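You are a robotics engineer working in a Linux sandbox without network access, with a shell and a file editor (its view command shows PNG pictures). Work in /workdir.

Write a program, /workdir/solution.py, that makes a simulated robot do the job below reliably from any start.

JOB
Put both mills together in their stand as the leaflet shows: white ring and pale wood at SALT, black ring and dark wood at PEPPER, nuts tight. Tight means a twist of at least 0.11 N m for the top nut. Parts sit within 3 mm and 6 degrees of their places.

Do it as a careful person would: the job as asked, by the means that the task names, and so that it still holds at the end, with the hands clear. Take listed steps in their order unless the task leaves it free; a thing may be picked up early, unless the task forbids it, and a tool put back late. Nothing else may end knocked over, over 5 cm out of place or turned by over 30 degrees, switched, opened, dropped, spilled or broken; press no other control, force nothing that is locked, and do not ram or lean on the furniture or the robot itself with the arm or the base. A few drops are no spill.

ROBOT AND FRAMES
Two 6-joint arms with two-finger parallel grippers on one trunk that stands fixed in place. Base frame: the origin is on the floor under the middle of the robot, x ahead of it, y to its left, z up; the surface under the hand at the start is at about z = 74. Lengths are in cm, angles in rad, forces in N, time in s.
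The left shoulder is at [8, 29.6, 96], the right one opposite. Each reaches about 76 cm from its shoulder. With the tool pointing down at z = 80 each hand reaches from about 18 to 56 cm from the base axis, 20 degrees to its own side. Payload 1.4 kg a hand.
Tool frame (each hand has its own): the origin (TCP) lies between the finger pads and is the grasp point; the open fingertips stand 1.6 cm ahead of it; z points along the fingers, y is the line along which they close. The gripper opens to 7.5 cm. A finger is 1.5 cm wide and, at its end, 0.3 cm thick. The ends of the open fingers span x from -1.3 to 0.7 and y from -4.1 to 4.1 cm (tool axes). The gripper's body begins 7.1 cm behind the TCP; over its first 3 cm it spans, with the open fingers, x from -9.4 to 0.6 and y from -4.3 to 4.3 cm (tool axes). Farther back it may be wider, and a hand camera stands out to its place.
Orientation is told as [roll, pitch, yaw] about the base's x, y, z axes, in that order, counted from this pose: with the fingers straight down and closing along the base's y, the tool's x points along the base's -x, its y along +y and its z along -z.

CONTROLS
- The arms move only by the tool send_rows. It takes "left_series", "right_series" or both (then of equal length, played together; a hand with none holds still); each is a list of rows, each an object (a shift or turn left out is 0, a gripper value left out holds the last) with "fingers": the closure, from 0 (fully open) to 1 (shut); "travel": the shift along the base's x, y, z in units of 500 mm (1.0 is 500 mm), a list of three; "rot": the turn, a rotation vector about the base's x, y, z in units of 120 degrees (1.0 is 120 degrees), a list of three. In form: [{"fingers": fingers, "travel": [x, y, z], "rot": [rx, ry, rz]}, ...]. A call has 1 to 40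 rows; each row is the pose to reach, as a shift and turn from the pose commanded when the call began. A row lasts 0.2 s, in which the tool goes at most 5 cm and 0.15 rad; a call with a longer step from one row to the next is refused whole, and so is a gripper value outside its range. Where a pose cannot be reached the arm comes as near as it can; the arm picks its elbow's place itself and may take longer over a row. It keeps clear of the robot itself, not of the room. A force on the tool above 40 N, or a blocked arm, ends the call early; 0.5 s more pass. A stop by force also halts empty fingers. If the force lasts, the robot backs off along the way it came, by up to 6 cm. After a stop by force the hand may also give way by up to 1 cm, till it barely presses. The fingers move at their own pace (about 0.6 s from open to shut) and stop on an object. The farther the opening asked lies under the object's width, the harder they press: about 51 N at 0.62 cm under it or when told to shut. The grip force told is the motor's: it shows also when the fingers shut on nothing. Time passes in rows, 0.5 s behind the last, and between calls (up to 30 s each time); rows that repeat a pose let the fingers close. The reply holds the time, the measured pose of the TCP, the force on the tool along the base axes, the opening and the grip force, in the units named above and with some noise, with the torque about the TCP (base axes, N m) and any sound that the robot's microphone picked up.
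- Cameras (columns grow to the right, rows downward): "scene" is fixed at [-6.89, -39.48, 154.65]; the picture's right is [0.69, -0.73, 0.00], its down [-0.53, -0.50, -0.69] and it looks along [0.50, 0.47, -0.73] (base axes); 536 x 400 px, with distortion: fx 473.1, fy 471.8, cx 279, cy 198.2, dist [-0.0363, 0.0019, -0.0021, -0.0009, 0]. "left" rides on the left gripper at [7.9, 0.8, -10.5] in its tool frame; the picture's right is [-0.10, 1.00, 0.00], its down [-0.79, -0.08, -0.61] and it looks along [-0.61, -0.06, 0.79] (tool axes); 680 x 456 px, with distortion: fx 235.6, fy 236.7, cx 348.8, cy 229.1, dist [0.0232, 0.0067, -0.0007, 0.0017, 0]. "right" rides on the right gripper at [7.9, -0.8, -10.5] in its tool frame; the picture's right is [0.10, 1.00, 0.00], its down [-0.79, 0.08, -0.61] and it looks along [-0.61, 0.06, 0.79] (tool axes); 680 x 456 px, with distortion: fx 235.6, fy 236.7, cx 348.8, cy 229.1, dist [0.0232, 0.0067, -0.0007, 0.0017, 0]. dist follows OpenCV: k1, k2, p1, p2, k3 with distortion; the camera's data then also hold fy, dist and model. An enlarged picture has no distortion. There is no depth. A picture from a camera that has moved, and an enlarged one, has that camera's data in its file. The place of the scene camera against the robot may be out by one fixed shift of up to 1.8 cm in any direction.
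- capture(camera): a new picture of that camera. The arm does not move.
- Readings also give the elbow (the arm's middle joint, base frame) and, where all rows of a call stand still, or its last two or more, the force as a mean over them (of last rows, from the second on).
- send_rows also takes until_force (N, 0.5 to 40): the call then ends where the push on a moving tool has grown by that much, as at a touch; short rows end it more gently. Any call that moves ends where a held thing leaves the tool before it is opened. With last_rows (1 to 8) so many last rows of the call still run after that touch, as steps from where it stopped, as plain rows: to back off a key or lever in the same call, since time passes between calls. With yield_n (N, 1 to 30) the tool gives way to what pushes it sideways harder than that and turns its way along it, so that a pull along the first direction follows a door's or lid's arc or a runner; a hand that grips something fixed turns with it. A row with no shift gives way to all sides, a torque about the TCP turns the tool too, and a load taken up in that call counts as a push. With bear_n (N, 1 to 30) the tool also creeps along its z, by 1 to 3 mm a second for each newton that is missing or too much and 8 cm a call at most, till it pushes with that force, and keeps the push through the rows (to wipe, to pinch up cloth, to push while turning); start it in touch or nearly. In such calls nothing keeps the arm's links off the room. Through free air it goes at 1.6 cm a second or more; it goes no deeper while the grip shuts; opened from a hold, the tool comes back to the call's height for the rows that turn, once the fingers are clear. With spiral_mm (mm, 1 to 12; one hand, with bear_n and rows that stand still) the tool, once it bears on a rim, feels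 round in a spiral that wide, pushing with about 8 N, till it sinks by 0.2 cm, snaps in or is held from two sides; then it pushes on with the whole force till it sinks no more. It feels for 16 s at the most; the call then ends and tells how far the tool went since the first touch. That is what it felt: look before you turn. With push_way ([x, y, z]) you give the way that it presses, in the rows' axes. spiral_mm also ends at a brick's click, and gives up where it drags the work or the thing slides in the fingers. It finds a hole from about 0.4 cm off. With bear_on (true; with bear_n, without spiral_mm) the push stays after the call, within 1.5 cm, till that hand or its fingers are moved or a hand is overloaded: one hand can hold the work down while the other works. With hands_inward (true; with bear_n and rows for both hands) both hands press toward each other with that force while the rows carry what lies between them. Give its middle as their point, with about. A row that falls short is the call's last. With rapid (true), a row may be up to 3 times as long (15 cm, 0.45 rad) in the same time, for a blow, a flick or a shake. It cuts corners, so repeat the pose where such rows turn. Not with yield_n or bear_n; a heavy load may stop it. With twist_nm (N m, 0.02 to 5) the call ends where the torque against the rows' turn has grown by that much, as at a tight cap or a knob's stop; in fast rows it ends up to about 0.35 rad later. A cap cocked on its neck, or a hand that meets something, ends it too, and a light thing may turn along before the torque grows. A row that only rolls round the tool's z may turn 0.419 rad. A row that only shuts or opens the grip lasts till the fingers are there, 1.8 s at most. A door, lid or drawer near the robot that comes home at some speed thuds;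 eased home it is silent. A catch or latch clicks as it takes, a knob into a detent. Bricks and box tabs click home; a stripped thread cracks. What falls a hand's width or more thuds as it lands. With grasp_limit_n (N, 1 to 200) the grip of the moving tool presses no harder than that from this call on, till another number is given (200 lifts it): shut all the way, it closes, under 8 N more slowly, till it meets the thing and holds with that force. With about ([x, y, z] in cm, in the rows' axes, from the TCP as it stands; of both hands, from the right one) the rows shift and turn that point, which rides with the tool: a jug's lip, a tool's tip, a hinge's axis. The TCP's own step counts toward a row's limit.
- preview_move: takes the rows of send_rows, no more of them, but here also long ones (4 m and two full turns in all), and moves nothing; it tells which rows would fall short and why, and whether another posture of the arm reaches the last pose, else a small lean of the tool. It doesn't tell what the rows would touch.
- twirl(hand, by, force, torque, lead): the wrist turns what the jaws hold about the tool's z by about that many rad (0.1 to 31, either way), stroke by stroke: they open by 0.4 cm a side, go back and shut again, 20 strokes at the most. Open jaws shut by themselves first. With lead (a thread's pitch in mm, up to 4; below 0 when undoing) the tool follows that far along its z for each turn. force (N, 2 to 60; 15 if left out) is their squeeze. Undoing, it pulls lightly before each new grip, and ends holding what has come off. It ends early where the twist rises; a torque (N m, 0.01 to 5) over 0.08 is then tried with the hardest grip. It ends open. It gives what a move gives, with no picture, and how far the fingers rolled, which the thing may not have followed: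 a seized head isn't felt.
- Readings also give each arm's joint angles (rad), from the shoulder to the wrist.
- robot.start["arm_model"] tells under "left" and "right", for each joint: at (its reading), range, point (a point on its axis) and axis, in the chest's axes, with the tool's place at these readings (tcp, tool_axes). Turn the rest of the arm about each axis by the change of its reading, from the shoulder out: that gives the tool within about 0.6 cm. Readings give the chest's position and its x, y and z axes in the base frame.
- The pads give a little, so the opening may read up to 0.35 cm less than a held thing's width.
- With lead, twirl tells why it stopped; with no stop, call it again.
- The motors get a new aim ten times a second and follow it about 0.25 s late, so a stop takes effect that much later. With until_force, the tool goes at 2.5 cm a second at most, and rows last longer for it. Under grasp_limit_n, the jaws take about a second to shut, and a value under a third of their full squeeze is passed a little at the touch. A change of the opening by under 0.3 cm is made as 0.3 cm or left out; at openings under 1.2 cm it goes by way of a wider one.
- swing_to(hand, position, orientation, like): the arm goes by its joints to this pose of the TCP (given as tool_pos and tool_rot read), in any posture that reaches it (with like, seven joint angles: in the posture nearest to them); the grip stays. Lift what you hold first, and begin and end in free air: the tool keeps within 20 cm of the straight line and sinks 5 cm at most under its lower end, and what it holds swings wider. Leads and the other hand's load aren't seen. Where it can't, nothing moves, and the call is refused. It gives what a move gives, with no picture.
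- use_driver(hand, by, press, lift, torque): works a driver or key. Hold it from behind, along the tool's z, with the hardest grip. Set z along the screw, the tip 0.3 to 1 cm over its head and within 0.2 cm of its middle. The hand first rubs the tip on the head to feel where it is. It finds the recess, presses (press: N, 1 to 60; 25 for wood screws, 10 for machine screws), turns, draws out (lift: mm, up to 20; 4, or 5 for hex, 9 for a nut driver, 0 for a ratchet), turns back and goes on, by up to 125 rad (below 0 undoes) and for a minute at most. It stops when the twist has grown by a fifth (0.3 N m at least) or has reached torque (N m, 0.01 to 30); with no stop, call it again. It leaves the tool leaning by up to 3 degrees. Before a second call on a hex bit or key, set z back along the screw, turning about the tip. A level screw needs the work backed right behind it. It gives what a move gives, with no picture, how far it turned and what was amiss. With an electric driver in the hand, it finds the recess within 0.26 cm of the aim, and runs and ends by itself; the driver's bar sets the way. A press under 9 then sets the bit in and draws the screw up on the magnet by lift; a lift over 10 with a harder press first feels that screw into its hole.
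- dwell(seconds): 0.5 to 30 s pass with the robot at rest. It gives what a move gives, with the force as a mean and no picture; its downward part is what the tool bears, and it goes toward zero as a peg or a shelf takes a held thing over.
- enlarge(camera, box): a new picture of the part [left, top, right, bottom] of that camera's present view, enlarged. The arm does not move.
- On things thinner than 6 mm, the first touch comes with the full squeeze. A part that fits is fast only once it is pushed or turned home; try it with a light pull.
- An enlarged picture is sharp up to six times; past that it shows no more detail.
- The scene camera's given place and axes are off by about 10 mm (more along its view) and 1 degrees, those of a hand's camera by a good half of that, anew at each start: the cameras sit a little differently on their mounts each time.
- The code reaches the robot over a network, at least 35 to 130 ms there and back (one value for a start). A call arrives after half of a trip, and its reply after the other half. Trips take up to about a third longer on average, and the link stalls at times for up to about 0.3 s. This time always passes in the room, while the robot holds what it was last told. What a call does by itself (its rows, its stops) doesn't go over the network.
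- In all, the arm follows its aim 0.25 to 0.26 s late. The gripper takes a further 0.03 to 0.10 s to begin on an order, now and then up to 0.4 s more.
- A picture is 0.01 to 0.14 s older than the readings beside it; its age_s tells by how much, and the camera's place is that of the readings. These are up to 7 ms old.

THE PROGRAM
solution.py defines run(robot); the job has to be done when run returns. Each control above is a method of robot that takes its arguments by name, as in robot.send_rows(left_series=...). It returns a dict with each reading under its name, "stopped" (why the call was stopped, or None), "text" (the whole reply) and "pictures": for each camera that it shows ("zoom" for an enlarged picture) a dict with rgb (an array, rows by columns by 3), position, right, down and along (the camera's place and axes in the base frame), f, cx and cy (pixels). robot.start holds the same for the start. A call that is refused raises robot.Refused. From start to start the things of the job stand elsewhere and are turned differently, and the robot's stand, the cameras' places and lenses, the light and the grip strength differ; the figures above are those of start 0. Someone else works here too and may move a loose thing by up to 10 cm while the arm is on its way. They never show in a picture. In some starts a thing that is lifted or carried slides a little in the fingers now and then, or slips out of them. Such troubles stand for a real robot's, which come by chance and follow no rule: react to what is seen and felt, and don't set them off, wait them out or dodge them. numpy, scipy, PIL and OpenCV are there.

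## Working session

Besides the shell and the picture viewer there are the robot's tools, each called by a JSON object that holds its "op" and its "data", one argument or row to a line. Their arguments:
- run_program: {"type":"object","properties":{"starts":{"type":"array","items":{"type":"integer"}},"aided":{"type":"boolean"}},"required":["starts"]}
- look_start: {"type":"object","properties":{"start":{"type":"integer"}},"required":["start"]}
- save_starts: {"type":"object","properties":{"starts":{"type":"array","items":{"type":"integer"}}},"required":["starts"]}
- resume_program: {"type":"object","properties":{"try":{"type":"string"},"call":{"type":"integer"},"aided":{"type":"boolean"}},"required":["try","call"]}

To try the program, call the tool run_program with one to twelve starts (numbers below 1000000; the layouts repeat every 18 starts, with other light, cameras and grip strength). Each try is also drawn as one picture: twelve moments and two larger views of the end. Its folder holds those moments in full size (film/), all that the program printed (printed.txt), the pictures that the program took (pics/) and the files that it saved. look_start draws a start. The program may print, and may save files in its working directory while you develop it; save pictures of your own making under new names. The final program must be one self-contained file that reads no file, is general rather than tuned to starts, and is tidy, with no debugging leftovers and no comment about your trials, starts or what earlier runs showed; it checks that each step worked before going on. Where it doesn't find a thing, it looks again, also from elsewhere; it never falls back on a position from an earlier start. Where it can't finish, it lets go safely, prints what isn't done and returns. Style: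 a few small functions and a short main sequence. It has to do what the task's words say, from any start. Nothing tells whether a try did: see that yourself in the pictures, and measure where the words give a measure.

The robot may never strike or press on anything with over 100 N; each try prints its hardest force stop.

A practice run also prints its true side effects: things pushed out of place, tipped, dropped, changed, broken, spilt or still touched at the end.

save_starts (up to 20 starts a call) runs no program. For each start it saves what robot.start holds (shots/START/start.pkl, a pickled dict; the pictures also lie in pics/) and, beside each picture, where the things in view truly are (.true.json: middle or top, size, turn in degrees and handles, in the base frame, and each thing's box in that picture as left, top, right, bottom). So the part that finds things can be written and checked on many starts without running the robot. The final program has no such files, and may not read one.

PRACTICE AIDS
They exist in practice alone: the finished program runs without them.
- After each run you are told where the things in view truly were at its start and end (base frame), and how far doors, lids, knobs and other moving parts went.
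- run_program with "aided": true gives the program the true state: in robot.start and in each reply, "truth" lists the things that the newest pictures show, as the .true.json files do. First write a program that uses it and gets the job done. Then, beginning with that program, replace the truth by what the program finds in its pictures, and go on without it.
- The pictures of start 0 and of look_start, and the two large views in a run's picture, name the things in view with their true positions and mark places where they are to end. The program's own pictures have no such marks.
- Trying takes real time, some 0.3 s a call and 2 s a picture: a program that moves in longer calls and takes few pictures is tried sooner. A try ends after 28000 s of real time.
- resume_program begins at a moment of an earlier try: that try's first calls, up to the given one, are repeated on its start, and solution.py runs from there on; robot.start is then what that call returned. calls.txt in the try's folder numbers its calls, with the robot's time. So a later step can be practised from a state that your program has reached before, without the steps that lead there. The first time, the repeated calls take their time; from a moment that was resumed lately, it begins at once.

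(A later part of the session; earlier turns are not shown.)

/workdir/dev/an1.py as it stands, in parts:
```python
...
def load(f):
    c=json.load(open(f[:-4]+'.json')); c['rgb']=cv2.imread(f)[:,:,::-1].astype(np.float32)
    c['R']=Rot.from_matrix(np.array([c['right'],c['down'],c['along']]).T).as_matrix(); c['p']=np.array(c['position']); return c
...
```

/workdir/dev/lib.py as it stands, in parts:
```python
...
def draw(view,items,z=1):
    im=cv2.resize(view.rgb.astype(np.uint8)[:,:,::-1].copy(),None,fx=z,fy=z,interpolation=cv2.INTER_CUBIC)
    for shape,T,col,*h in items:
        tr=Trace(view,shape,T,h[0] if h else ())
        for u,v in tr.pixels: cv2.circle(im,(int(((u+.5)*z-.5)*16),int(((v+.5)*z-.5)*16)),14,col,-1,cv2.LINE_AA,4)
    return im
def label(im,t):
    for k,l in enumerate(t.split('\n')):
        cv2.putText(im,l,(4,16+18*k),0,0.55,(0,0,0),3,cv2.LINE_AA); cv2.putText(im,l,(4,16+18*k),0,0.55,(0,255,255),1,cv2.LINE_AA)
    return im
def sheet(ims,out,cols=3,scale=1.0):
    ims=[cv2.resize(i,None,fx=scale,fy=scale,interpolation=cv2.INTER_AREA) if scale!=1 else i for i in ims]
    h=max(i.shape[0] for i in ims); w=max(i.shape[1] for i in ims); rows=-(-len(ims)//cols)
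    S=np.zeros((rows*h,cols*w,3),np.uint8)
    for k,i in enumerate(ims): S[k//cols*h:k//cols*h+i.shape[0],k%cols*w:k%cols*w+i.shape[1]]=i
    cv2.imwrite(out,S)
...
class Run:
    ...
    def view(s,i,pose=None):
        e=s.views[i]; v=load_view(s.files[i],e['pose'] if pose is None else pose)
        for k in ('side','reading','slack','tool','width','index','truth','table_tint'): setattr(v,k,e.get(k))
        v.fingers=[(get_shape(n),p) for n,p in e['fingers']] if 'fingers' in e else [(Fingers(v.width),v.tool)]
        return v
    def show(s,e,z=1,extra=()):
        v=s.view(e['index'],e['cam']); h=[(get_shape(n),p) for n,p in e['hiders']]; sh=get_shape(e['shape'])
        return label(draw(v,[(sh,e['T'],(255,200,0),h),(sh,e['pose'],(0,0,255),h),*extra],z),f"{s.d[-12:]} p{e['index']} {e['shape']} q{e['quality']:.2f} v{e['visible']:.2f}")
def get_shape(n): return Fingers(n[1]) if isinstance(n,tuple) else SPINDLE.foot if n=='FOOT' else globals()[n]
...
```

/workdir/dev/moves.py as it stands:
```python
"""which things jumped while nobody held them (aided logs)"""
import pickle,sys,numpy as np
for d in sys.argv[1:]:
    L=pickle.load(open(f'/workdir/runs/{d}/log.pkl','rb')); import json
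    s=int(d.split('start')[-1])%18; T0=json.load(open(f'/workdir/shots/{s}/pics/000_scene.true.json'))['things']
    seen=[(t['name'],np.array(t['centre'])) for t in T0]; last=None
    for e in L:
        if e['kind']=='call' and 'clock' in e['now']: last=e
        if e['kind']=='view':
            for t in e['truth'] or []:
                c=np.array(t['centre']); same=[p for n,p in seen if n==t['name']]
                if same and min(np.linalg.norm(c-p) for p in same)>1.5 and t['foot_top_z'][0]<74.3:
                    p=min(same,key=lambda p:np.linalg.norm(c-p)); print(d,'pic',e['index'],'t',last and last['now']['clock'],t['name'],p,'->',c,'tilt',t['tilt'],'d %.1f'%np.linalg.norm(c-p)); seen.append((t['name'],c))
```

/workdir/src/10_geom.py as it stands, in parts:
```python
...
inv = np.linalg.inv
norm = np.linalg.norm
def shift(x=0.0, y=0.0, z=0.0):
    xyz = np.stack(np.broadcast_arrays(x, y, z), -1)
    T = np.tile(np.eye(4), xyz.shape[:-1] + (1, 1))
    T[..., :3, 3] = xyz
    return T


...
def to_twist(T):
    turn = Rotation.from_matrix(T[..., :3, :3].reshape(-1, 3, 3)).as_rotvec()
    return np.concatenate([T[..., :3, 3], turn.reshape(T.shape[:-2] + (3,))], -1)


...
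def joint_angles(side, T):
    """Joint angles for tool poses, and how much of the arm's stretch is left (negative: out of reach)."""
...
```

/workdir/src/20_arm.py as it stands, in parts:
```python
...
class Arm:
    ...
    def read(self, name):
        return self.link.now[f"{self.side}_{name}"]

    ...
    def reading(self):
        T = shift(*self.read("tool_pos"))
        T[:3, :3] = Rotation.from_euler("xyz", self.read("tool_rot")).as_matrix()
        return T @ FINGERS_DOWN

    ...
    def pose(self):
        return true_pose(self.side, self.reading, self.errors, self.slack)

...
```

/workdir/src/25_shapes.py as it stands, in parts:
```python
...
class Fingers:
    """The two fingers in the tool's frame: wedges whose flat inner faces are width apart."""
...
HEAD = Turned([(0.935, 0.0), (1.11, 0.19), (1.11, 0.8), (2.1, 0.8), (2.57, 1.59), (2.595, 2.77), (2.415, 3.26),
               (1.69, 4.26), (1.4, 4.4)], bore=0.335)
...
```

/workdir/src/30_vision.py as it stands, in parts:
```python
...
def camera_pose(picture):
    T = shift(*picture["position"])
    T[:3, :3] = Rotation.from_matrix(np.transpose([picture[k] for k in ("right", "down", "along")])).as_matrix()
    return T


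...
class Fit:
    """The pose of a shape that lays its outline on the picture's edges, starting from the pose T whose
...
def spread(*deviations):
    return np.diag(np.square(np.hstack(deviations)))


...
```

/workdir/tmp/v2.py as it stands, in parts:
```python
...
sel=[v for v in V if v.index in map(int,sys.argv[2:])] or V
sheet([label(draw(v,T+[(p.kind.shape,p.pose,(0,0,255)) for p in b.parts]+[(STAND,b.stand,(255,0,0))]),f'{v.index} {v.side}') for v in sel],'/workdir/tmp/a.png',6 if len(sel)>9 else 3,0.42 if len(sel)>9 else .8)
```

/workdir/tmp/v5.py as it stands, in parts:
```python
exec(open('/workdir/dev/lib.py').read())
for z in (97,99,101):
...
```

```bash
cd /workdir; python3 dev/moves.py 018_start{1,3,6,7,10,11,12,15,16,17,22,31} | cut -c1-130; for s in 11 22; do echo == $s; grep -B14 -m1 "TROUBLE the nut is not on" runs/018_start$s/log.txt | cut -c1-230; done
```

```text
018_start3 pic 69 t 221.6 mill spindle [34.2 48.5 81.6] -> [32.1 48.2 81.6] tilt 0 d 2.1
018_start3 pic 93 t 340.7 mill barrel [70.5 31.6 78.9] -> [76.  31.7 78.9] tilt 0 d 5.5
018_start3 pic 192 t 961.7 top nut [ 62.2 -14.9  74.9] -> [57.  -5.7 74.9] tilt 0 d 10.6
018_start6 pic 170 t 895.6 top nut [ 52.8 -13.1  74.9] -> [ 40.  -13.1  74.9] tilt 170 d 12.8
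018_start7 pic 70 t 243.3 mill spindle [ 29.5 -21.2  81.6] -> [ 32.3 -19.   81.6] tilt 0 d 3.6
018_start7 pic 144 t 547.3 mill head [ 50.6 -31.7  76.2] -> [ 52.  -12.1  76.2] tilt 0 d 19.6
018_start10 pic 74 t 244.6 grinding ring [32.1 22.2 74.8] -> [32.5 15.3 74.8] tilt 0 d 6.9
018_start10 pic 75 t 256.2 grinding ring [32.5 15.3 74.8] -> [32.6 13.8 74.8] tilt 0 d 1.5
018_start11 pic 83 t 267.4 grinding ring [57.6 29.7 74.8] -> [51.8 35.2 74.8] tilt 0 d 8.0
018_start11 pic 84 t 278.0 grinding ring [51.8 35.2 74.8] -> [50.6 36.4 74.8] tilt 0 d 1.7
018_start11 pic 124 t 429.6 top nut [79.7 32.4 74.9] -> [73.8 33.9 74.9] tilt 0 d 6.1
018_start12 pic 85 t 294.3 mill spindle [38.8 18.8 81.6] -> [26.8 -6.1 81.6] tilt 0 d 27.6
018_start12 pic 116 t 381.7 mill spindle [ 47.1 -32.   81.6] -> [ 46.8 -29.9  81.6] tilt 0 d 2.1
018_start12 pic 171 t 580.5 mill spindle [26.8 -6.1 81.6] -> [ 36.9 -17.9  81.6] tilt 0 d 15.5
018_start15 pic 129 t 576.4 mill head [49.8 17.7 76.2] -> [32.5  5.7 76.2] tilt 0 d 21.1
018_start15 pic 166 t 684.1 top nut [67.7 41.3 74.9] -> [61.7 38.7 74.9] tilt 0 d 6.5
018_start16 pic 95 t 356.9 mill barrel [61.8 12.6 78.9] -> [68.  20.2 76.6] tilt 92 d 10.1
018_start17 pic 114 t 441.5 mill head [ 46.2 -20.6  76.2] -> [ 49.8 -24.3  76.4] tilt 22 d 5.2
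018_start22 pic 87 t 302.1 grinding ring [49.2 32.6 74.8] -> [54.3 34.8 74.8] tilt 0 d 5.6
018_start22 pic 146 t 551.3 mill head [ 75.8 -31.8  76.2] -> [ 57.2 -18.1  76.2] tilt 0 d 23.1
018_start31 pic 96 t 377.4 top nut [ 78.1 -18.1  74.9] -> [ 70.3 -13.6  74.9] tilt 0 d 9.0
018_start31 pic 111 t 482.1 mill barrel [ 13.6 -56.7  76.5] -> [ 36.4 -41.7  76.6] tilt 92 d 27.3
== 11
[ 478 p169  659.3] PUT nut salt [57.37 18.78 76.  ]
[ 480 p169  670.3]    watch True right [55.8   3.5  98.38]
[ 481 p170  670.3]     m [169] NUT q[0.73] d[0.01 0.07 0.03]
[ 481 p170  670.3]     m [169] NUT q[0.74] d[-0.02  0.07  0.03]
[ 481 p170  670.3]   grip    nut foot [57.44 18.93 92.45] ax [-2.9  0. ] | err [ 0.48  0.04 -0.16] z 92.5 tilt 1 yaw 168.0 | w 2.09 F [2 0 0]
[ 485 p172  672.1]     m [170, 171] NUT q[0.94 0.72] d[-0.32 -0.01  0.01] HEAD q[0.86 0.87] d[ 0.16  0.05 -0.04] cam[ 0.04  0.13 -0.05]
[ 485 p172  672.1]    gate [57.61 18.92 90.36] from socket [0.25 0.14]
[ 487 p172  674.5]   in      nut foot [57.74 18.88 90.16] ax [0.1 0. ] | err [ 0.13 -0.02 -0.24] z 90.4 tilt 3 yaw 167.0 | w 2.09 F [0 0 1]
[ 489 p172  683.5]    stroke False 11 Tz 0.04 w 2.09 F [-6 -3 -2] left -0.0 [(90.0, 93.0, 1)]
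[ 493 p173  687.0]     m [172] NUT q[0.92] d[-0.15  0.04 -0.03]
[ 493 p173  687.0]   sits True nut foot [57.47 18.96 89.87] ax [-0.1  0.3] | err [ 0.05  0.17 -0.13] z 90.0 tilt 0 yaw 93.0
[ 493 p173  687.0]   put_in True
[ 493 p173  687.0] SCREW salt
[ 497 p174  700.4]     m [173] NUT q[0.21] d[0. 0. 0.] HEAD q[0.06] d[0. 0. 0.]
[ 497 p174  700.4] TROUBLE the nut is not on its spindle @ ['screw_on', 'gap_under_nut']
== 22
[ 463 p174  670.1]     m [172, 173] NUT q[0.74 0.72] d[-0.04 -0.07 -0.  ] HEAD q[0.97 0.78] d[0.1  0.08 0.  ] cam[ 0.14 -0.15 -0.01]
[ 463 p174  670.1]    gate [57.86  0.25 90.4 ] from socket [0.13 0.18]
[ 470 p174  676.6]   in      nut foot [57.77  0.27 89.88] ax [0.3 0.1] | err [-0.02  0.11 -0.12] z 90.0 tilt 0 yaw -10.0 | w 2.05 F [-4 -2 -1]
[ 472 p174  685.8]    stroke False 11 Tz 0.05 w 2.05 F [-4 -3  0] left 0.0 [(90.0, -85.0, 1)]
[ 476 p175  689.9]     m [174] NUT q[0.78] d[-0.04 -0.12  0.05]
[ 476 p175  689.9]   sits True nut foot [57.82  0.12 89.98] ax [-0.1  0.2] | err [ 0.11  0.06 -0.02] z 90.0 tilt 0 yaw -85.0
[ 476 p175  689.9]   put_in True
[ 476 p175  689.9] SCREW salt
[ 480 p176  706.4]     m [175] NUT q[0.86] d[-0.01  0.05 -0.06] HEAD q[0.94] d[ 0.1  -0.    0.06]
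[ 480 p176  706.4]    gap 0.47
[ 482 p177  708.5]     m [176] NUT q[0.75] d[ 0.06 -0.21 -0.07] HEAD q[0.89] d[-0.02 -0.21 -0.1 ]
[ 482 p177  708.5]    gap 0.50
[ 491 p177  720.2]    stroke False 15 Tz 0.09 w 2.05 F [-4  2  0] left 0.0 [(90.0, 170.0, 1)]
[ 495 p178  727.1]     m [177] NUT q[0.21] d[0. 0. 0.] HEAD q[0.08] d[0. 0. 0.]
[ 495 p178  727.1] TROUBLE the nut is not on its spindle @ ['screw_on', 'gap_under_nut']
```

```bash
cd /workdir; cat > dev/show.py <<'E'
"""python3 dev/show.py [cols scale] RUN:pic ... : pictures with all fits made in them (cyan prior, red result)"""
exec(open('/workdir/dev/lib.py').read())
A=sys.argv[1:]; cols,scale=(int(A.pop(0)),float(A.pop(0))) if ':' not in A[0] else (3,.75); R={}; ims=[]
for a in A:
    d,ps=a.split(':'); d=d if '_' in d else d.replace('/','_start'); r=R.setdefault(d,None) or Run(d); R[d]=r
    for p in map(int,ps.split(',')):
        F=[e for e in r.fits if e['index']==p]; F=list({str(e['shape']):e for e in sorted(F,key=lambda e:e['quality'])}.values())
        v=r.view(p,F[0]['cam'] if F else None); items=[]
        for e in F:
            h=[(get_shape(n),q) for n,q in e['hiders']]; sh=get_shape(e['shape']); M=v.pose@inv(e['cam'])
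            items+=[(sh,M@e['T'],(255,200,0),h),(sh,M@e['pose'],(0,0,255),h)]
        ims.append(label(draw(v,items),f"{d} p{p} {v.side}\n"+' '.join(f"{e['shape']} {e['quality']:.2f}" for e in F)))
sheet(ims,'/workdir/tmp/a.png',cols,scale)
E
python3 dev/show.py 018/11:172,173 018/22:175,176,177,178; grep -E "TROUBLE|SCREW| m \[.*NUT" runs/018_start11/log.txt | tail -12 | cut -c1-160
```

```text
[ 538 p199  748.6]     m [198] NUT q[0.83] d[-0.    0.03  0.48]
[ 540 p200  751.0] SCREW salt
[ 543 p201  756.2]     m [200] NUT q[0.18] d[0. 0. 0.] HEAD q[0.1] d[0. 0. 0.]
[ 543 p201  756.2] TROUBLE the nut is not on its spindle @ ['screw_on', 'gap_under_nut']
[ 584 p226  804.4]     m [225] NUT q[0.89] d[0.01 0.01 0.5 ]
[ 586 p227  806.8] SCREW salt
[ 589 p228  812.0]     m [227] NUT q[0.16] d[0. 0. 0.] HEAD q[0.07] d[0. 0. 0.]
[ 589 p228  812.0] TROUBLE the nut is not on its spindle @ ['screw_on', 'gap_under_nut']
[ 630 p253  860.0]     m [252] NUT q[0.81] d[0.   0.02 0.52]
[ 632 p254  862.5] SCREW salt
[ 635 p255  867.7]     m [254] NUT q[0.13] d[0. 0. 0.] HEAD q[0.03] d[0. 0. 0.]
[ 635 p255  867.7] TROUBLE the nut is not on its spindle @ ['screw_on', 'gap_under_nut']
```

View /workdir/tmp/a.png

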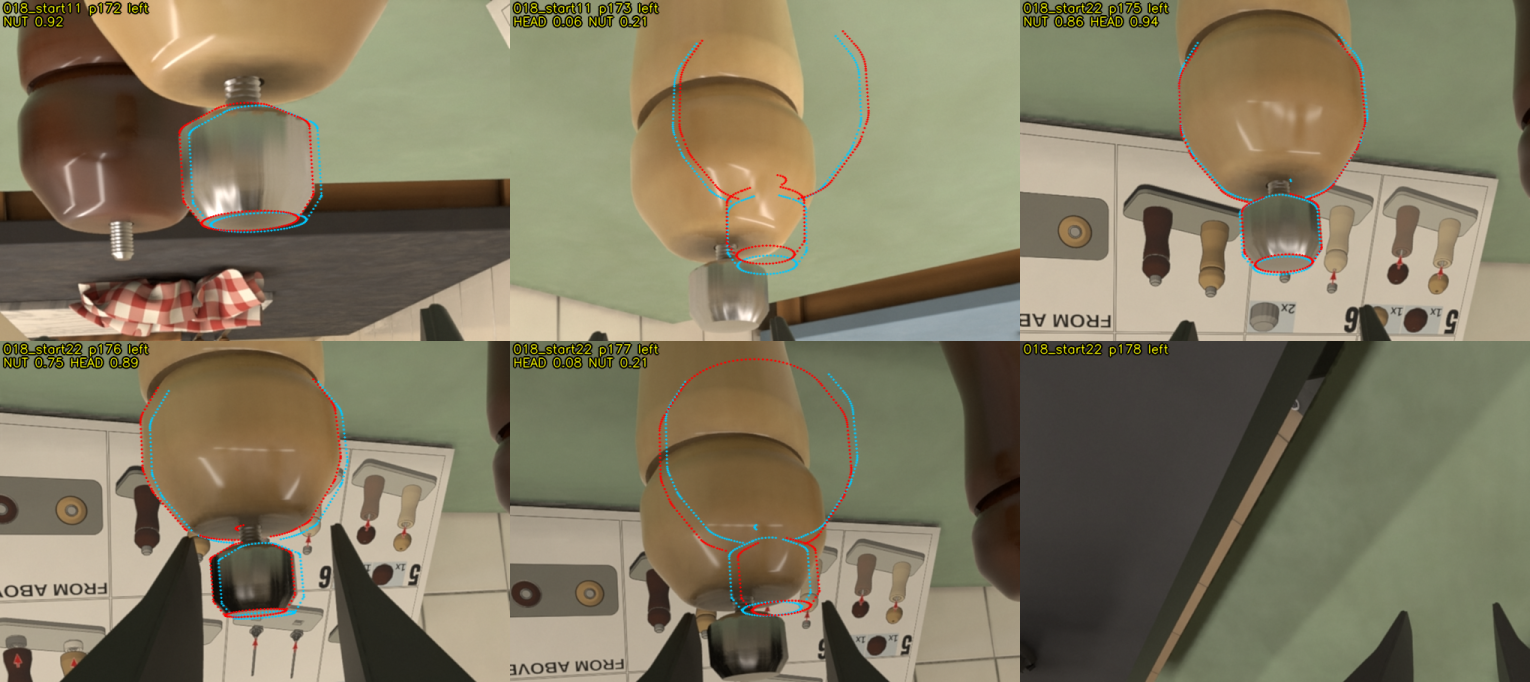

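```bash
cd /workdir; cat > tmp/v8.py <<'E'
exec(open('/workdir/dev/lib.py').read())
np.set_printoptions(precision=3)
for d,ps in (('018_start11',(172,173,200)),('018_start22',(175,176,177))):
    r=Run(d); st=[e for e in r.log if e['kind']=='state'][-1]['state']; print(d,'errors',st['arms'][0]['errors'][6:16])
    last=None
    for e in r.log:
        if e['kind']=='call' and 'clock' in e['now']: last=e
        if e['kind']=='view' and e['index'] in ps:
            print(e['index'],joint_angles(e['side'],e['reading'])[0],joint_angles(e['side'],e['reading'])[1].round(2),last['now']['left_joint angles'],last['now']['left_ft_force'],last['now']['left_ft_torque'])
r=Run('018_start22')
for e in r.log:
    if e['kind']=='call' and 480<=e['n']<=495 and 'clock' in e['now']: n=e['now']; print(e['n'],n['clock'],n['left_joint angles'],n['left_width'],n['left_ft_force'],n['left_ft_torque'])
import pickle
m=pickle.load(open('/workdir/shots/0/start.pkl','rb'))['arm_model']['left']; print(m if not isinstance(m,dict) else [j['range'] for j in m.get('joints',[])])
E
python3 tmp/v8.py
```

```text
018_start11 errors [ 0.001  0.016 -0.01   0.071  0.035  0.032 -0.007  0.    -0.006 -0.012]
172 [ 0.101  0.891  0.757  1.311 -0.934 -1.434] 1.71 [-0.101, 0.888, 0.0, 0.759, 1.309, 0.637, -1.433] [-6.6, -3.0, -1.7] [0.0, -0.01, -0.01]
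173 [-0.449  0.99   0.513  1.381  0.724  1.373] 0.48 [0.449, 0.988, 0.0, 0.517, 1.379, 2.293, 1.372] [-6.0, 3.9, -3.7] [-0.2, -0.4, 0.0]
200 [-0.458  0.98   0.524  1.397  0.72   1.374] 0.52 [0.457, 0.974, 0.0, 0.538, 1.389, 2.292, 1.374] [-6.5, 4.2, -3.8] [-0.07, -0.3, 0.01]
018_start22 errors [-0.001  0.008 -0.001  0.029  0.005 -0.034 -0.006 -0.    -0.006 -0.012]
175 [-0.742  1.033  0.477  1.163  0.732  1.012] 0.36 [0.742, 1.03, 0.0, 0.482, 1.159, 2.304, 1.012] [-5.7, 4.9, -2.0] [-0.03, -0.09, 0.02]
176 [-0.679  1.089  0.551  0.999  0.705  0.932] 0.62 [0.679, 1.091, 0.0, 0.546, 1.002, 2.276, 0.932] [-7.6, 6.3, -1.3] [-0.06, 0.04, 0.02]
177 [-0.677  1.173  0.323  1.089  0.697  0.898] 0.04 [0.677, 1.152, 0.0, 0.367, 1.065, 2.267, 0.895] [-3.9, 4.2, -0.5] [-0.06, -0.01, -0.06]
481 708.5 [0.679, 1.091, 0.0, 0.546, 1.002, 2.276, 0.932] 3.6 [-7.6, 6.3, -1.3] [-0.06, 0.04, 0.02]
483 709.7 [0.675, 1.133, 0.0, 0.454, 1.04, 2.276, 0.939] 3.6 [-5.2, 4.1, -1.1] [-0.06, 0.01, 0.0]
484 710.7 [0.677, 1.126, 0.0, 0.408, 1.07, 2.276, 0.939] 3.6 [-5.2, 5.1, -0.2] [-0.05, -0.02, -0.02]
485 711.5 [0.679, 1.11, 0.0, 0.475, 1.03, 2.276, 0.934] 3.6 [-3.8, 3.5, -0.8] [-0.06, -0.03, 0.05]
486 712.3 [0.679, 1.136, 0.0, 0.469, 1.023, 2.278, 0.935] 3.6 [4.0, -3.5, 1.2] [-0.01, 0.09, -0.03]
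487 713.1 [0.681, 1.112, 0.0, 0.501, 1.021, 2.279, 0.932] 3.6 [-1.9, 2.3, -1.5] [-0.02, 0.02, 0.03]
488 713.9 [0.677, 1.115, 0.0, 0.471, 1.026, 2.274, 0.932] 3.6 [1.6, -1.6, 0.6] [0.05, 0.02, 0.02]
489 714.7 [0.675, 1.115, 0.0, 0.476, 1.031, 2.274, 0.932] 3.6 [-4.3, 3.9, 0.1] [0.0, -0.01, 0.03]
490 716.5 [0.675, 1.117, 0.0, 0.492, 1.016, 2.276, 0.934] 2.05 [-1.0, 1.2, -0.4] [0.01, -0.07, 0.02]
491 720.2 [0.379, 1.094, 0.0, 0.499, 0.979, 0.862, -0.833] 2.05 [-4.1, 1.7, 0.3] [0.06, -0.12, 0.09]
492 720.9 [0.379, 1.159, 0.0, 0.365, 1.056, 0.864, -0.834] 2.05 [-4.6, 1.6, -2.2] [-0.13, -0.15, 0.03]
493 722.1 [0.38, 1.161, 0.0, 0.372, 1.068, 0.864, -0.834] 3.66 [-1.6, -0.4, -1.8] [0.01, 0.02, 0.01]
494 727.1 [0.677, 1.152, 0.0, 0.367, 1.065, 2.267, 0.895] 3.66 [-3.9, 4.2, -0.5] [-0.06, -0.01, -0.06]
[]
```

```bash
cd /workdir; cat > tmp/v9.py <<'E'
exec(open('/workdir/dev/lib.py').read())
for d,ps in (('018_start11',(172,173,200,227)),('018_start22',(175,176,177))):
    r=Run(d); G=[e for e in r.log if e['kind']=='state'][-1]['state']['G']
    for p in ps:
        v=r.view(p); e=[e for e in r.fits if e['index']==p and e['shape']=='NUT'][0]
        t=min([t for t in v.truth if 'nut' in t['name']],key=lambda t:norm(t['centre']-e['T'][:3,3]))
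        H=shift(z=-4.98)@e['T']
        f=Fit(v,HEAD,H,spread([1.]*3,.03,.03,.01),v.fingers); f=Fit(v,HEAD,f.pose,spread([.3]*3,.03,.03,.01),v.fingers)
        fi=Fit(v,Fingers(v.width),v.tool,spread([.3]*3,[.01]*3))
        print(d,p,'true nut',t['centre'],t['tilt'],'believed',e['T'][:3,3]-G,'tool',v.tool[:3,3]-G,'head fit shift',(f.pose-H)[:3,3],round(f.quality,2),'fingers',(fi.pose-v.tool)[:3,3],round(fi.quality,2))
        j=json.load(open(r.files[p][:-4]+'.json')); st=[e for e in r.log if e['kind']=='state'][-1]['state']['arms'][0]
        print('     given cam vs reading',to_twist(inv(v.reading@st['given_mount'])@camera_pose(j)),j['age_s'])
E
python3 tmp/v9.py; grep -E "^\[ (48|49)[0-9] " runs/018_start22/log.txt | cut -c1-200
```

```text
018_start11 172 true nut [58.1, 18.7, 90.9] 0 believed [58.3  18.83 89.9 ] tool [57.19 24.35 95.29] head fit shift [-0.13  0.2   0.1 ] 0.93 fingers [0.   0.01 0.  ] 0.9
     given cam vs reading [-0.17  0.04 -0.12 -0.    0.    0.  ] 0.127
018_start11 173 true nut [58.1, 18.7, 90.9] 0 believed [58.15 18.86 89.87] tool [57.44 14.64 95.61] head fit shift [ 1.25 -0.5   1.78] 0.78 fingers [ 0.15  0.28 -0.05] 0.79
     given cam vs reading [ 0.04  0.    0.08 -0.    0.    0.  ] 0.112
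018_start11 200 true nut [58.1, 18.7, 90.9] 0 believed [58.06 18.73 89.88] tool [56.76 14.14 95.72] head fit shift [ 1.86 -0.64  2.31] 0.62 fingers [ 0.39  0.48 -0.33] 0.52
     given cam vs reading [ 0.12 -0.12  0.07 -0.    0.    0.01] 0.124
018_start11 227 true nut [58.1, 18.7, 90.9] 0 believed [58.06 18.69 89.9 ] tool [57.33 13.9  96.72] head fit shift [2.77 0.27 2.18] 0.35 fingers [0. 0. 0.] 0.0
     given cam vs reading [-0.08  0.05  0.07 -0.   -0.   -0.  ] 0.106
018_start22 175 true nut [57.5, -0.1, 90.9] 0 believed [57.62 -0.04 89.98] tool [53.44 -1.72 95.5 ] head fit shift [ 0.1   0.07 -0.  ] 0.79 fingers [-0.01 -0.01  0.01] 0.95
     given cam vs reading [ 0.   -0.06 -0.08 -0.    0.   -0.  ] 0.056
018_start22 176 true nut [57.5, -0.1, 90.9] 0 believed [57.6   0.01 89.92] tool [56.59 -0.29 91.07] head fit shift [-0.14 -0.29  0.06] 0.77 fingers [-0.01 -0.01  0.01] 0.99
     given cam vs reading [ 0.   -0.02 -0.03  0.    0.   -0.  ] 0.027
018_start22 177 true nut [57.5, -0.1, 90.9] 0 believed [57.68 -0.2  89.86] tool [57.62 -0.69 92.95] head fit shift [ 1.14 -0.64  1.89] 0.66 fingers [ 0.05  0.01 -0.  ] 0.98
     given cam vs reading [ 0.04  0.11 -0.13 -0.   -0.   -0.  ] 0.054
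[ 480 p176  706.4]     m [175] NUT q[0.86] d[-0.01  0.05 -0.06] HEAD q[0.94] d[ 0.1  -0.    0.06]
[ 480 p176  706.4]    gap 0.47
[ 482 p177  708.5]     m [176] NUT q[0.75] d[ 0.06 -0.21 -0.07] HEAD q[0.89] d[-0.02 -0.21 -0.1 ]
[ 482 p177  708.5]    gap 0.50
[ 491 p177  720.2]    stroke False 15 Tz 0.09 w 2.05 F [-4  2  0] left 0.0 [(90.0, 170.0, 1)]
[ 495 p178  727.1]     m [177] NUT q[0.21] d[0. 0. 0.] HEAD q[0.08] d[0. 0. 0.]
[ 495 p178  727.1] TROUBLE the nut is not on its spindle @ ['screw_on', 'gap_under_nut']
[ 496 p178  728.7] TEXT left hand out of reach, approached as far as the arm can: row 3 (row 3: the arm can't take that pose from this posture; short by 1.0 cm and 0.0 rad)
```

```bash
cd /workdir; echo == 12; grep -E "PICK|PUT|square|gate|TROUBLE|settle|watch| in  " runs/018_start12/log.txt | cut -c1-210 | head -42; echo == 7; grep -B3 -m1 TROUBLE runs/018_start7/log.txt | cut -c1-200
```

```text
== 12
[  96 p 55  146.7] PICK spindle right [39.51 18.97 74.  ] angle 40.0 score 5.6 to None
[ 110 p 60  175.1] PUT spindle salt [39.8  -3.94 76.  ]
[ 111 p 61  175.1]    square [(-37, 0.63), (-37, 0.63), (-37, 0.63), (-2, 0.16), (-16, 0.16)]
[ 111 p 61  175.1]   square  spindle foot [39.73 18.83 76.31] ax [-0.3 -0.4] | err [0.17 0.07 0.11] z 76.2 tilt 0 yaw -36.0 myyaw -36.6 | w 0.51 F [-3 -3 -3]
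[ 113 p 61  185.9]    watch True left [23.54  1.83 93.04]
[ 117 p 64  187.1]    gate [39.78 -3.95 76.  ] from socket [-0.02 -0.01]
[ 129 p 66  196.5]    gate [39.77 -3.96 76.01] from socket [-0.03 -0.02]
[ 137 p 69  202.1]    gate [39.78 -3.97 76.02] from socket [-0.02 -0.03]
[ 148 p 71  210.7]    gate [39.77 -3.96 75.98] from socket [-0.04 -0.02]
[ 156 p 73  216.9]    gate [39.77 -3.9  76.08] from socket [-0.04  0.04]
[ 163 p 76  221.6]    gate [39.73 -3.86 76.  ] from socket [-0.08  0.08]
[ 176 p 78  231.9]    gate [39.74 -3.93 75.97] from socket [-0.06  0.01]
[ 190 p 80  242.8]    gate [39.79 -3.95 76.02] from socket [-0.02 -0.01]
[ 199 p 83  249.2]    gate [39.82 -3.97 76.02] from socket [ 0.02 -0.03]
[ 205 p 85  253.7]    gate [39.69 -3.91 75.92] from socket [-0.11  0.03]
[ 215 p 85  262.4]    settle failed; off mm [ 0.   -0.27 -0.29] deg [ 0.01 -0.1  -0.01]
[ 217 p 85  264.8] TROUBLE the spindle would not go in @ ['add_part', 'put_in', 'enter']
[ 266 p109  333.9]    watch True right [ 37.81 -19.68  91.98]
[ 267 p110  333.9] PICK spindle right [ 47.78 -32.04  74.  ] angle 40.0 score 5.6 to None
[ 281 p115  361.8] PUT spindle salt [39.8  -3.94 76.  ]
[ 282 p116  361.8] TROUBLE the spindle's foot was not made out @ ['add_part', 'put_in', 'find_square']
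[ 330 p140  421.8]    watch True right [ 37.6  -19.63  91.91]
[ 331 p141  421.8] PICK spindle right [ 47.49 -29.97  74.  ] angle 40.0 score 5.6 to None
[ 345 p146  449.8] PUT spindle salt [39.8  -3.94 76.  ]
[ 346 p147  449.8]    square [(-4, 0.76), (-4, 0.76), (-4, 0.76), (9, 0.31), (28, 0.27)]
[ 346 p147  449.8]   square  spindle foot [ 46.88 -29.96  76.3 ] ax [ 1.2 -0.4] | err [-0.08 -0.12  0.1 ] z 76.2 tilt 1 yaw -95.0 myyaw -4.4 | w 0.49 F [ 0  0 -2]
[ 348 p147  461.4]    watch True left [23.22  3.58 93.24]
[ 355 p150  464.8]    gate [39.74 -3.95 76.  ] from socket [-0.06 -0.01]
[ 362 p152  470.4]    gate [39.72 -3.89 76.02] from socket [-0.09  0.05]
[ 369 p155  475.0]    gate [39.76 -3.93 76.05] from socket [-0.04  0.  ]
[ 379 p155  484.0]    settle failed; off mm [0.2  0.5  0.64] deg [ 0.19 -0.1   0.26]
[ 385 p157  487.9]    gate [39.75 -3.96 75.99] from socket [-0.05 -0.02]
[ 397 p159  497.4]    gate [39.78 -3.96 76.03] from socket [-0.02 -0.02]
[ 409 p162  506.3]    gate [39.77 -3.94 76.01] from socket [-0.03 -0.  ]
[ 416 p164  511.8]    gate [39.74 -3.91 76.  ] from socket [-0.06  0.02]
[ 426 p164  520.4]    settle failed; off mm [-0.58 -0.37 -0.53] deg [ 0.33 -0.23  0.02]
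[ 433 p166  525.2]    gate [39.78 -3.96 76.  ] from socket [-0.02 -0.02]
[ 449 p169  537.3]    gate [39.78 -3.96 76.  ] from socket [-0.02 -0.02]
[ 458 p171  544.5]    gate [39.75 -3.97 75.97] from socket [-0.05 -0.03]
[ 462 p171  549.1] TROUBLE the spindle would not go in @ ['add_part', 'put_in', 'enter']
[ 512 p195  620.9]    watch True right [ 43.2  -15.    92.94]
[ 513 p196  620.9] PICK spindle right [ 37.6  -17.93  74.01] angle 40.0 score 5.6 to None
== 7
[ 146 p 69  218.6]     m [68] SPINDLE q[0.67] d[ 0.03  0.63 -0.92]
[ 146 p 69  218.6]   grip    spindle foot [ 29.63 -19.43  75.71] ax [ 0.3 -7.8] | err [0.04 0.13 0.84] z 74.7 tilt 1 yaw -32.0 myyaw 2.5 | w 0.53 F [-1  1 -1]
[ 146 p 69  218.6] PUT spindle pepper [55.22  0.89 76.  ]
[ 147 p 70  218.6] TROUBLE the spindle's foot was not made out @ ['add_part', 'put_in', 'find_square']
```

```bash
cd /workdir; cat > tmp/v10.py <<'E'
exec(open('/workdir/dev/lib.py').read())
r=Run('018_start12')
for e in r.log:
    if e['kind']=='view' and 62<=e['index']<=84 and e['side']=='right':
        print(e['index'],[(t['centre'],t['foot_top_z'][0],t['yaw'],t['tilt']) for t in e['truth'] if 'spindle' in t['name'] and t['centre'][1]<0 and t['centre'][1]>-8])
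for e in r.log:
    if e['kind']=='call' and 114<=e['n']<=137 and 'clock' in e['now']: n=e['now']; print(e['n'],n['clock'],n['right_tool_pos'],n['right_joint angles'],n['right_width'],n['right_ft_force'])
E
python3 tmp/v10.py; grep -E "^\[ (11[3-9]|12|13[0-7])" runs/018_start12/log.txt | cut -c1-200; python3 dev/show.py 018/12:62,63,64,65,115 018/7:68
```

```text
62 [([39.2, -3.9, 84.4], 76.8, -1.0, 2)]
64 [([39.4, -3.9, 84.3], 76.7, -1.0, 1)]
66 [([39.5, -3.8, 84.3], 76.7, -1.0, 1)]
67 [([39.4, -3.8, 84.2], 76.6, -1.0, 1)]
69 [([39.4, -3.9, 84.4], 76.8, -1.0, 1)]
71 [([39.3, -3.9, 84.2], 76.6, -1.0, 1)]
73 [([39.2, -3.9, 84.3], 76.6, -1.0, 1)]
74 [([39.3, -3.9, 84.3], 76.7, -1.0, 1)]
76 [([39.2, -3.8, 84.3], 76.7, -1.0, 1)]
78 [([39.3, -3.8, 84.3], 76.7, -1.0, 1)]
80 [([39.2, -4.1, 83.8], 76.2, -1.0, 0)]
81 [([39.2, -3.9, 84.1], 76.5, -1.0, 1)]
83 [([39.4, -3.9, 84.5], 76.8, -1.0, 1)]
115 187.1 [39.39, -4.09, 86.19] [0.52, 0.358, 0.0, 1.988, 0.272, 1.033, -0.77] 0.51 [1.0, -0.4, -0.3]
118 188.5 [39.31, -3.91, 85.92] [0.527, 0.374, 0.0, 1.97, 0.291, 1.037, -0.773] 0.51 [-2.5, -2.1, -0.6]
119 189.3 [39.55, -4.02, 86.09] [0.522, 0.372, 0.0, 1.963, 0.297, 1.037, -0.773] 0.51 [-1.0, -0.5, -0.3]
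120 190.1 [39.44, -4.04, 85.93] [0.522, 0.375, 0.0, 1.963, 0.298, 1.037, -0.773] 0.51 [-1.7, -1.1, 0.1]
121 190.9 [39.46, -3.99, 85.98] [0.524, 0.377, 0.0, 1.96, 0.302, 1.037, -0.773] 0.51 [-4.1, -2.1, -0.6]
122 191.7 [39.48, -4.09, 85.79] [0.52, 0.38, 0.0, 1.96, 0.302, 1.037, -0.773] 0.51 [-2.8, -0.6, 0.2]
123 192.5 [39.33, -3.95, 85.88] [0.525, 0.372, 0.0, 1.972, 0.29, 1.038, -0.775] 0.51 [0.8, 0.6, -0.7]
124 193.3 [39.36, -3.94, 85.88] [0.525, 0.374, 0.0, 1.972, 0.288, 1.038, -0.773] 0.51 [0.8, -0.3, -0.1]
125 194.5 [39.39, -3.99, 85.36] [0.525, 0.391, 0.0, 1.967, 0.288, 1.038, -0.773] 0.51 [-1.1, -0.9, 1.9]
126 195.7 [39.47, -4.0, 85.31] [0.524, 0.394, 0.0, 1.96, 0.295, 1.038, -0.775] 0.51 [-3.0, -1.4, 2.5]
127 196.5 [39.43, -3.92, 86.09] [0.527, 0.365, 0.0, 1.976, 0.281, 1.044, -0.771] 0.51 [4.0, 2.2, -1.0]
130 197.9 [39.35, -3.9, 86.02] [0.529, 0.367, 0.0, 1.976, 0.283, 1.044, -0.773] 0.51 [-1.5, -1.6, -0.1]
131 199.1 [39.27, -3.95, 85.3] [0.527, 0.389, 0.0, 1.969, 0.288, 1.042, -0.773] 0.51 [-5.0, -2.8, 4.1]
132 200.3 [39.4, -3.98, 85.31] [0.525, 0.391, 0.0, 1.965, 0.29, 1.042, -0.771] 0.51 [-1.6, -1.7, 2.9]
133 201.1 [39.55, -3.79, 86.13] [0.529, 0.372, 0.0, 1.965, 0.288, 1.042, -0.77] 0.51 [0.7, -0.8, -3.0]
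135 202.1 [39.47, -3.88, 86.0] [0.527, 0.372, 0.0, 1.969, 0.286, 1.04, -0.773] 0.51 [0.4, 1.0, -0.2]
[ 113 p 61  185.9]    watch True left [23.54  1.83 93.04]
[ 114 p 62  185.9]     m [61] SPINDLE q[0.9] d[ 0.   -0.02  0.1 ]
[ 114 p 62  185.9]     m [61] SPINDLE q[0.9] d[-0.01 -0.07  0.13]
[ 114 p 62  185.9]   grip    spindle foot [39.49 -4.21 78.04] ax [0.9 1.4] | err [-0.01  0.16  0.04] z 78.0 tilt 1 yaw -1.0 myyaw -1.7 | w 0.51 F [0 1 0]
[ 117 p 64  187.1]     m [62, 63] SPINDLE q[0.77 0.71] d[-0.02 -0.04  0.  ] STAND q[0.76 0.73] d[-0.02 -0.01 -0.  ] cam[-0.1  -0.09 -0.02]
[ 117 p 64  187.1]    gate [39.78 -3.95 76.  ] from socket [-0.02 -0.01]
[ 129 p 66  196.5]     m [64, 65] SPINDLE q[0.81 0.73] d[-0.01 -0.05  0.01] STAND q[0.78 0.74] d[-0.03 -0.02  0.01] cam[-0.12 -0.12 -0.02]
[ 129 p 66  196.5]    gate [39.77 -3.96 76.01] from socket [-0.03 -0.02]
[ 134 p 67  201.1]     m [66] SPINDLE q[0.89] d[ 0.01 -0.    0.02]
[ 134 p 67  201.1]     m [66] SPINDLE q[0.89] d[0.02 0.03 0.02]
[ 134 p 67  201.1]   grip    spindle foot [40.22 -3.74 76.85] ax [-0.6 -0. ] | err [0.02 0.04 0.15] z 76.7 tilt 1 yaw -1.0 myyaw -1.5 | w 0.51 F [ 1 -1 -3]
[ 137 p 69  202.1]     m [67, 68] SPINDLE q[0.79 0.71] d[-0.01  0.01 -0.02] STAND q[0.79 0.74] d[-0.02 -0.03  0.02] cam[-0.09 -0.14  0.02]
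[ 137 p 69  202.1]    gate [39.78 -3.97 76.02] from socket [-0.02 -0.03]
```

View /workdir/tmp/a.png

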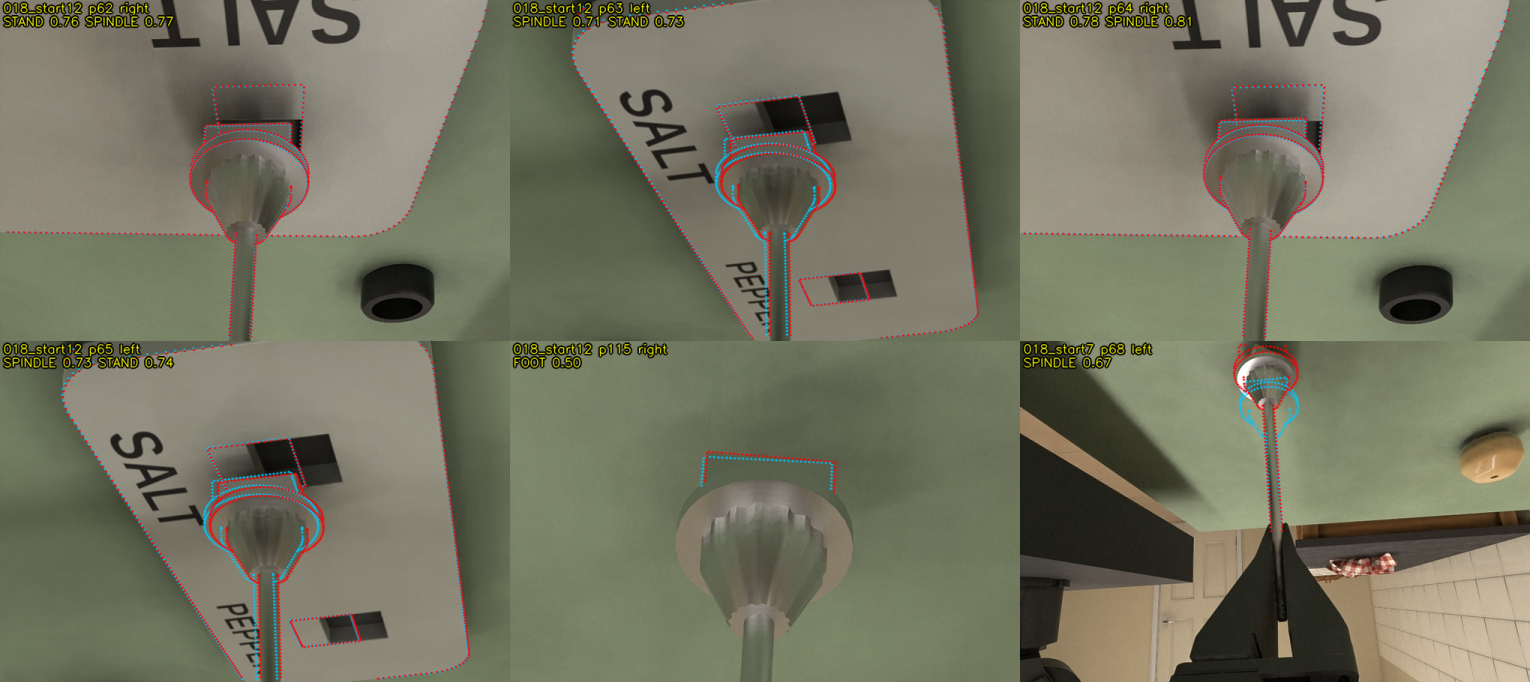

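```bash
cd /workdir && ls && wc -l src/*.py
```

```text
__pycache__
build.sh
dev
mk.sh
mont.py
pics
runs
shots
solution.py
src
start0
tmp
  127 src/10_geom.py
  210 src/20_arm.py
  181 src/25_shapes.py
  213 src/30_vision.py
   89 src/40_calib.py
  127 src/50_plan.py
   76 src/60_parts.py
  117 src/70_bench.py
  186 src/74_survey.py
  126 src/78_choose.py
  149 src/80_handle.py
  179 src/84_mill.py
   56 src/86_fetch.py
  117 src/90_main.py
 1953 total
```

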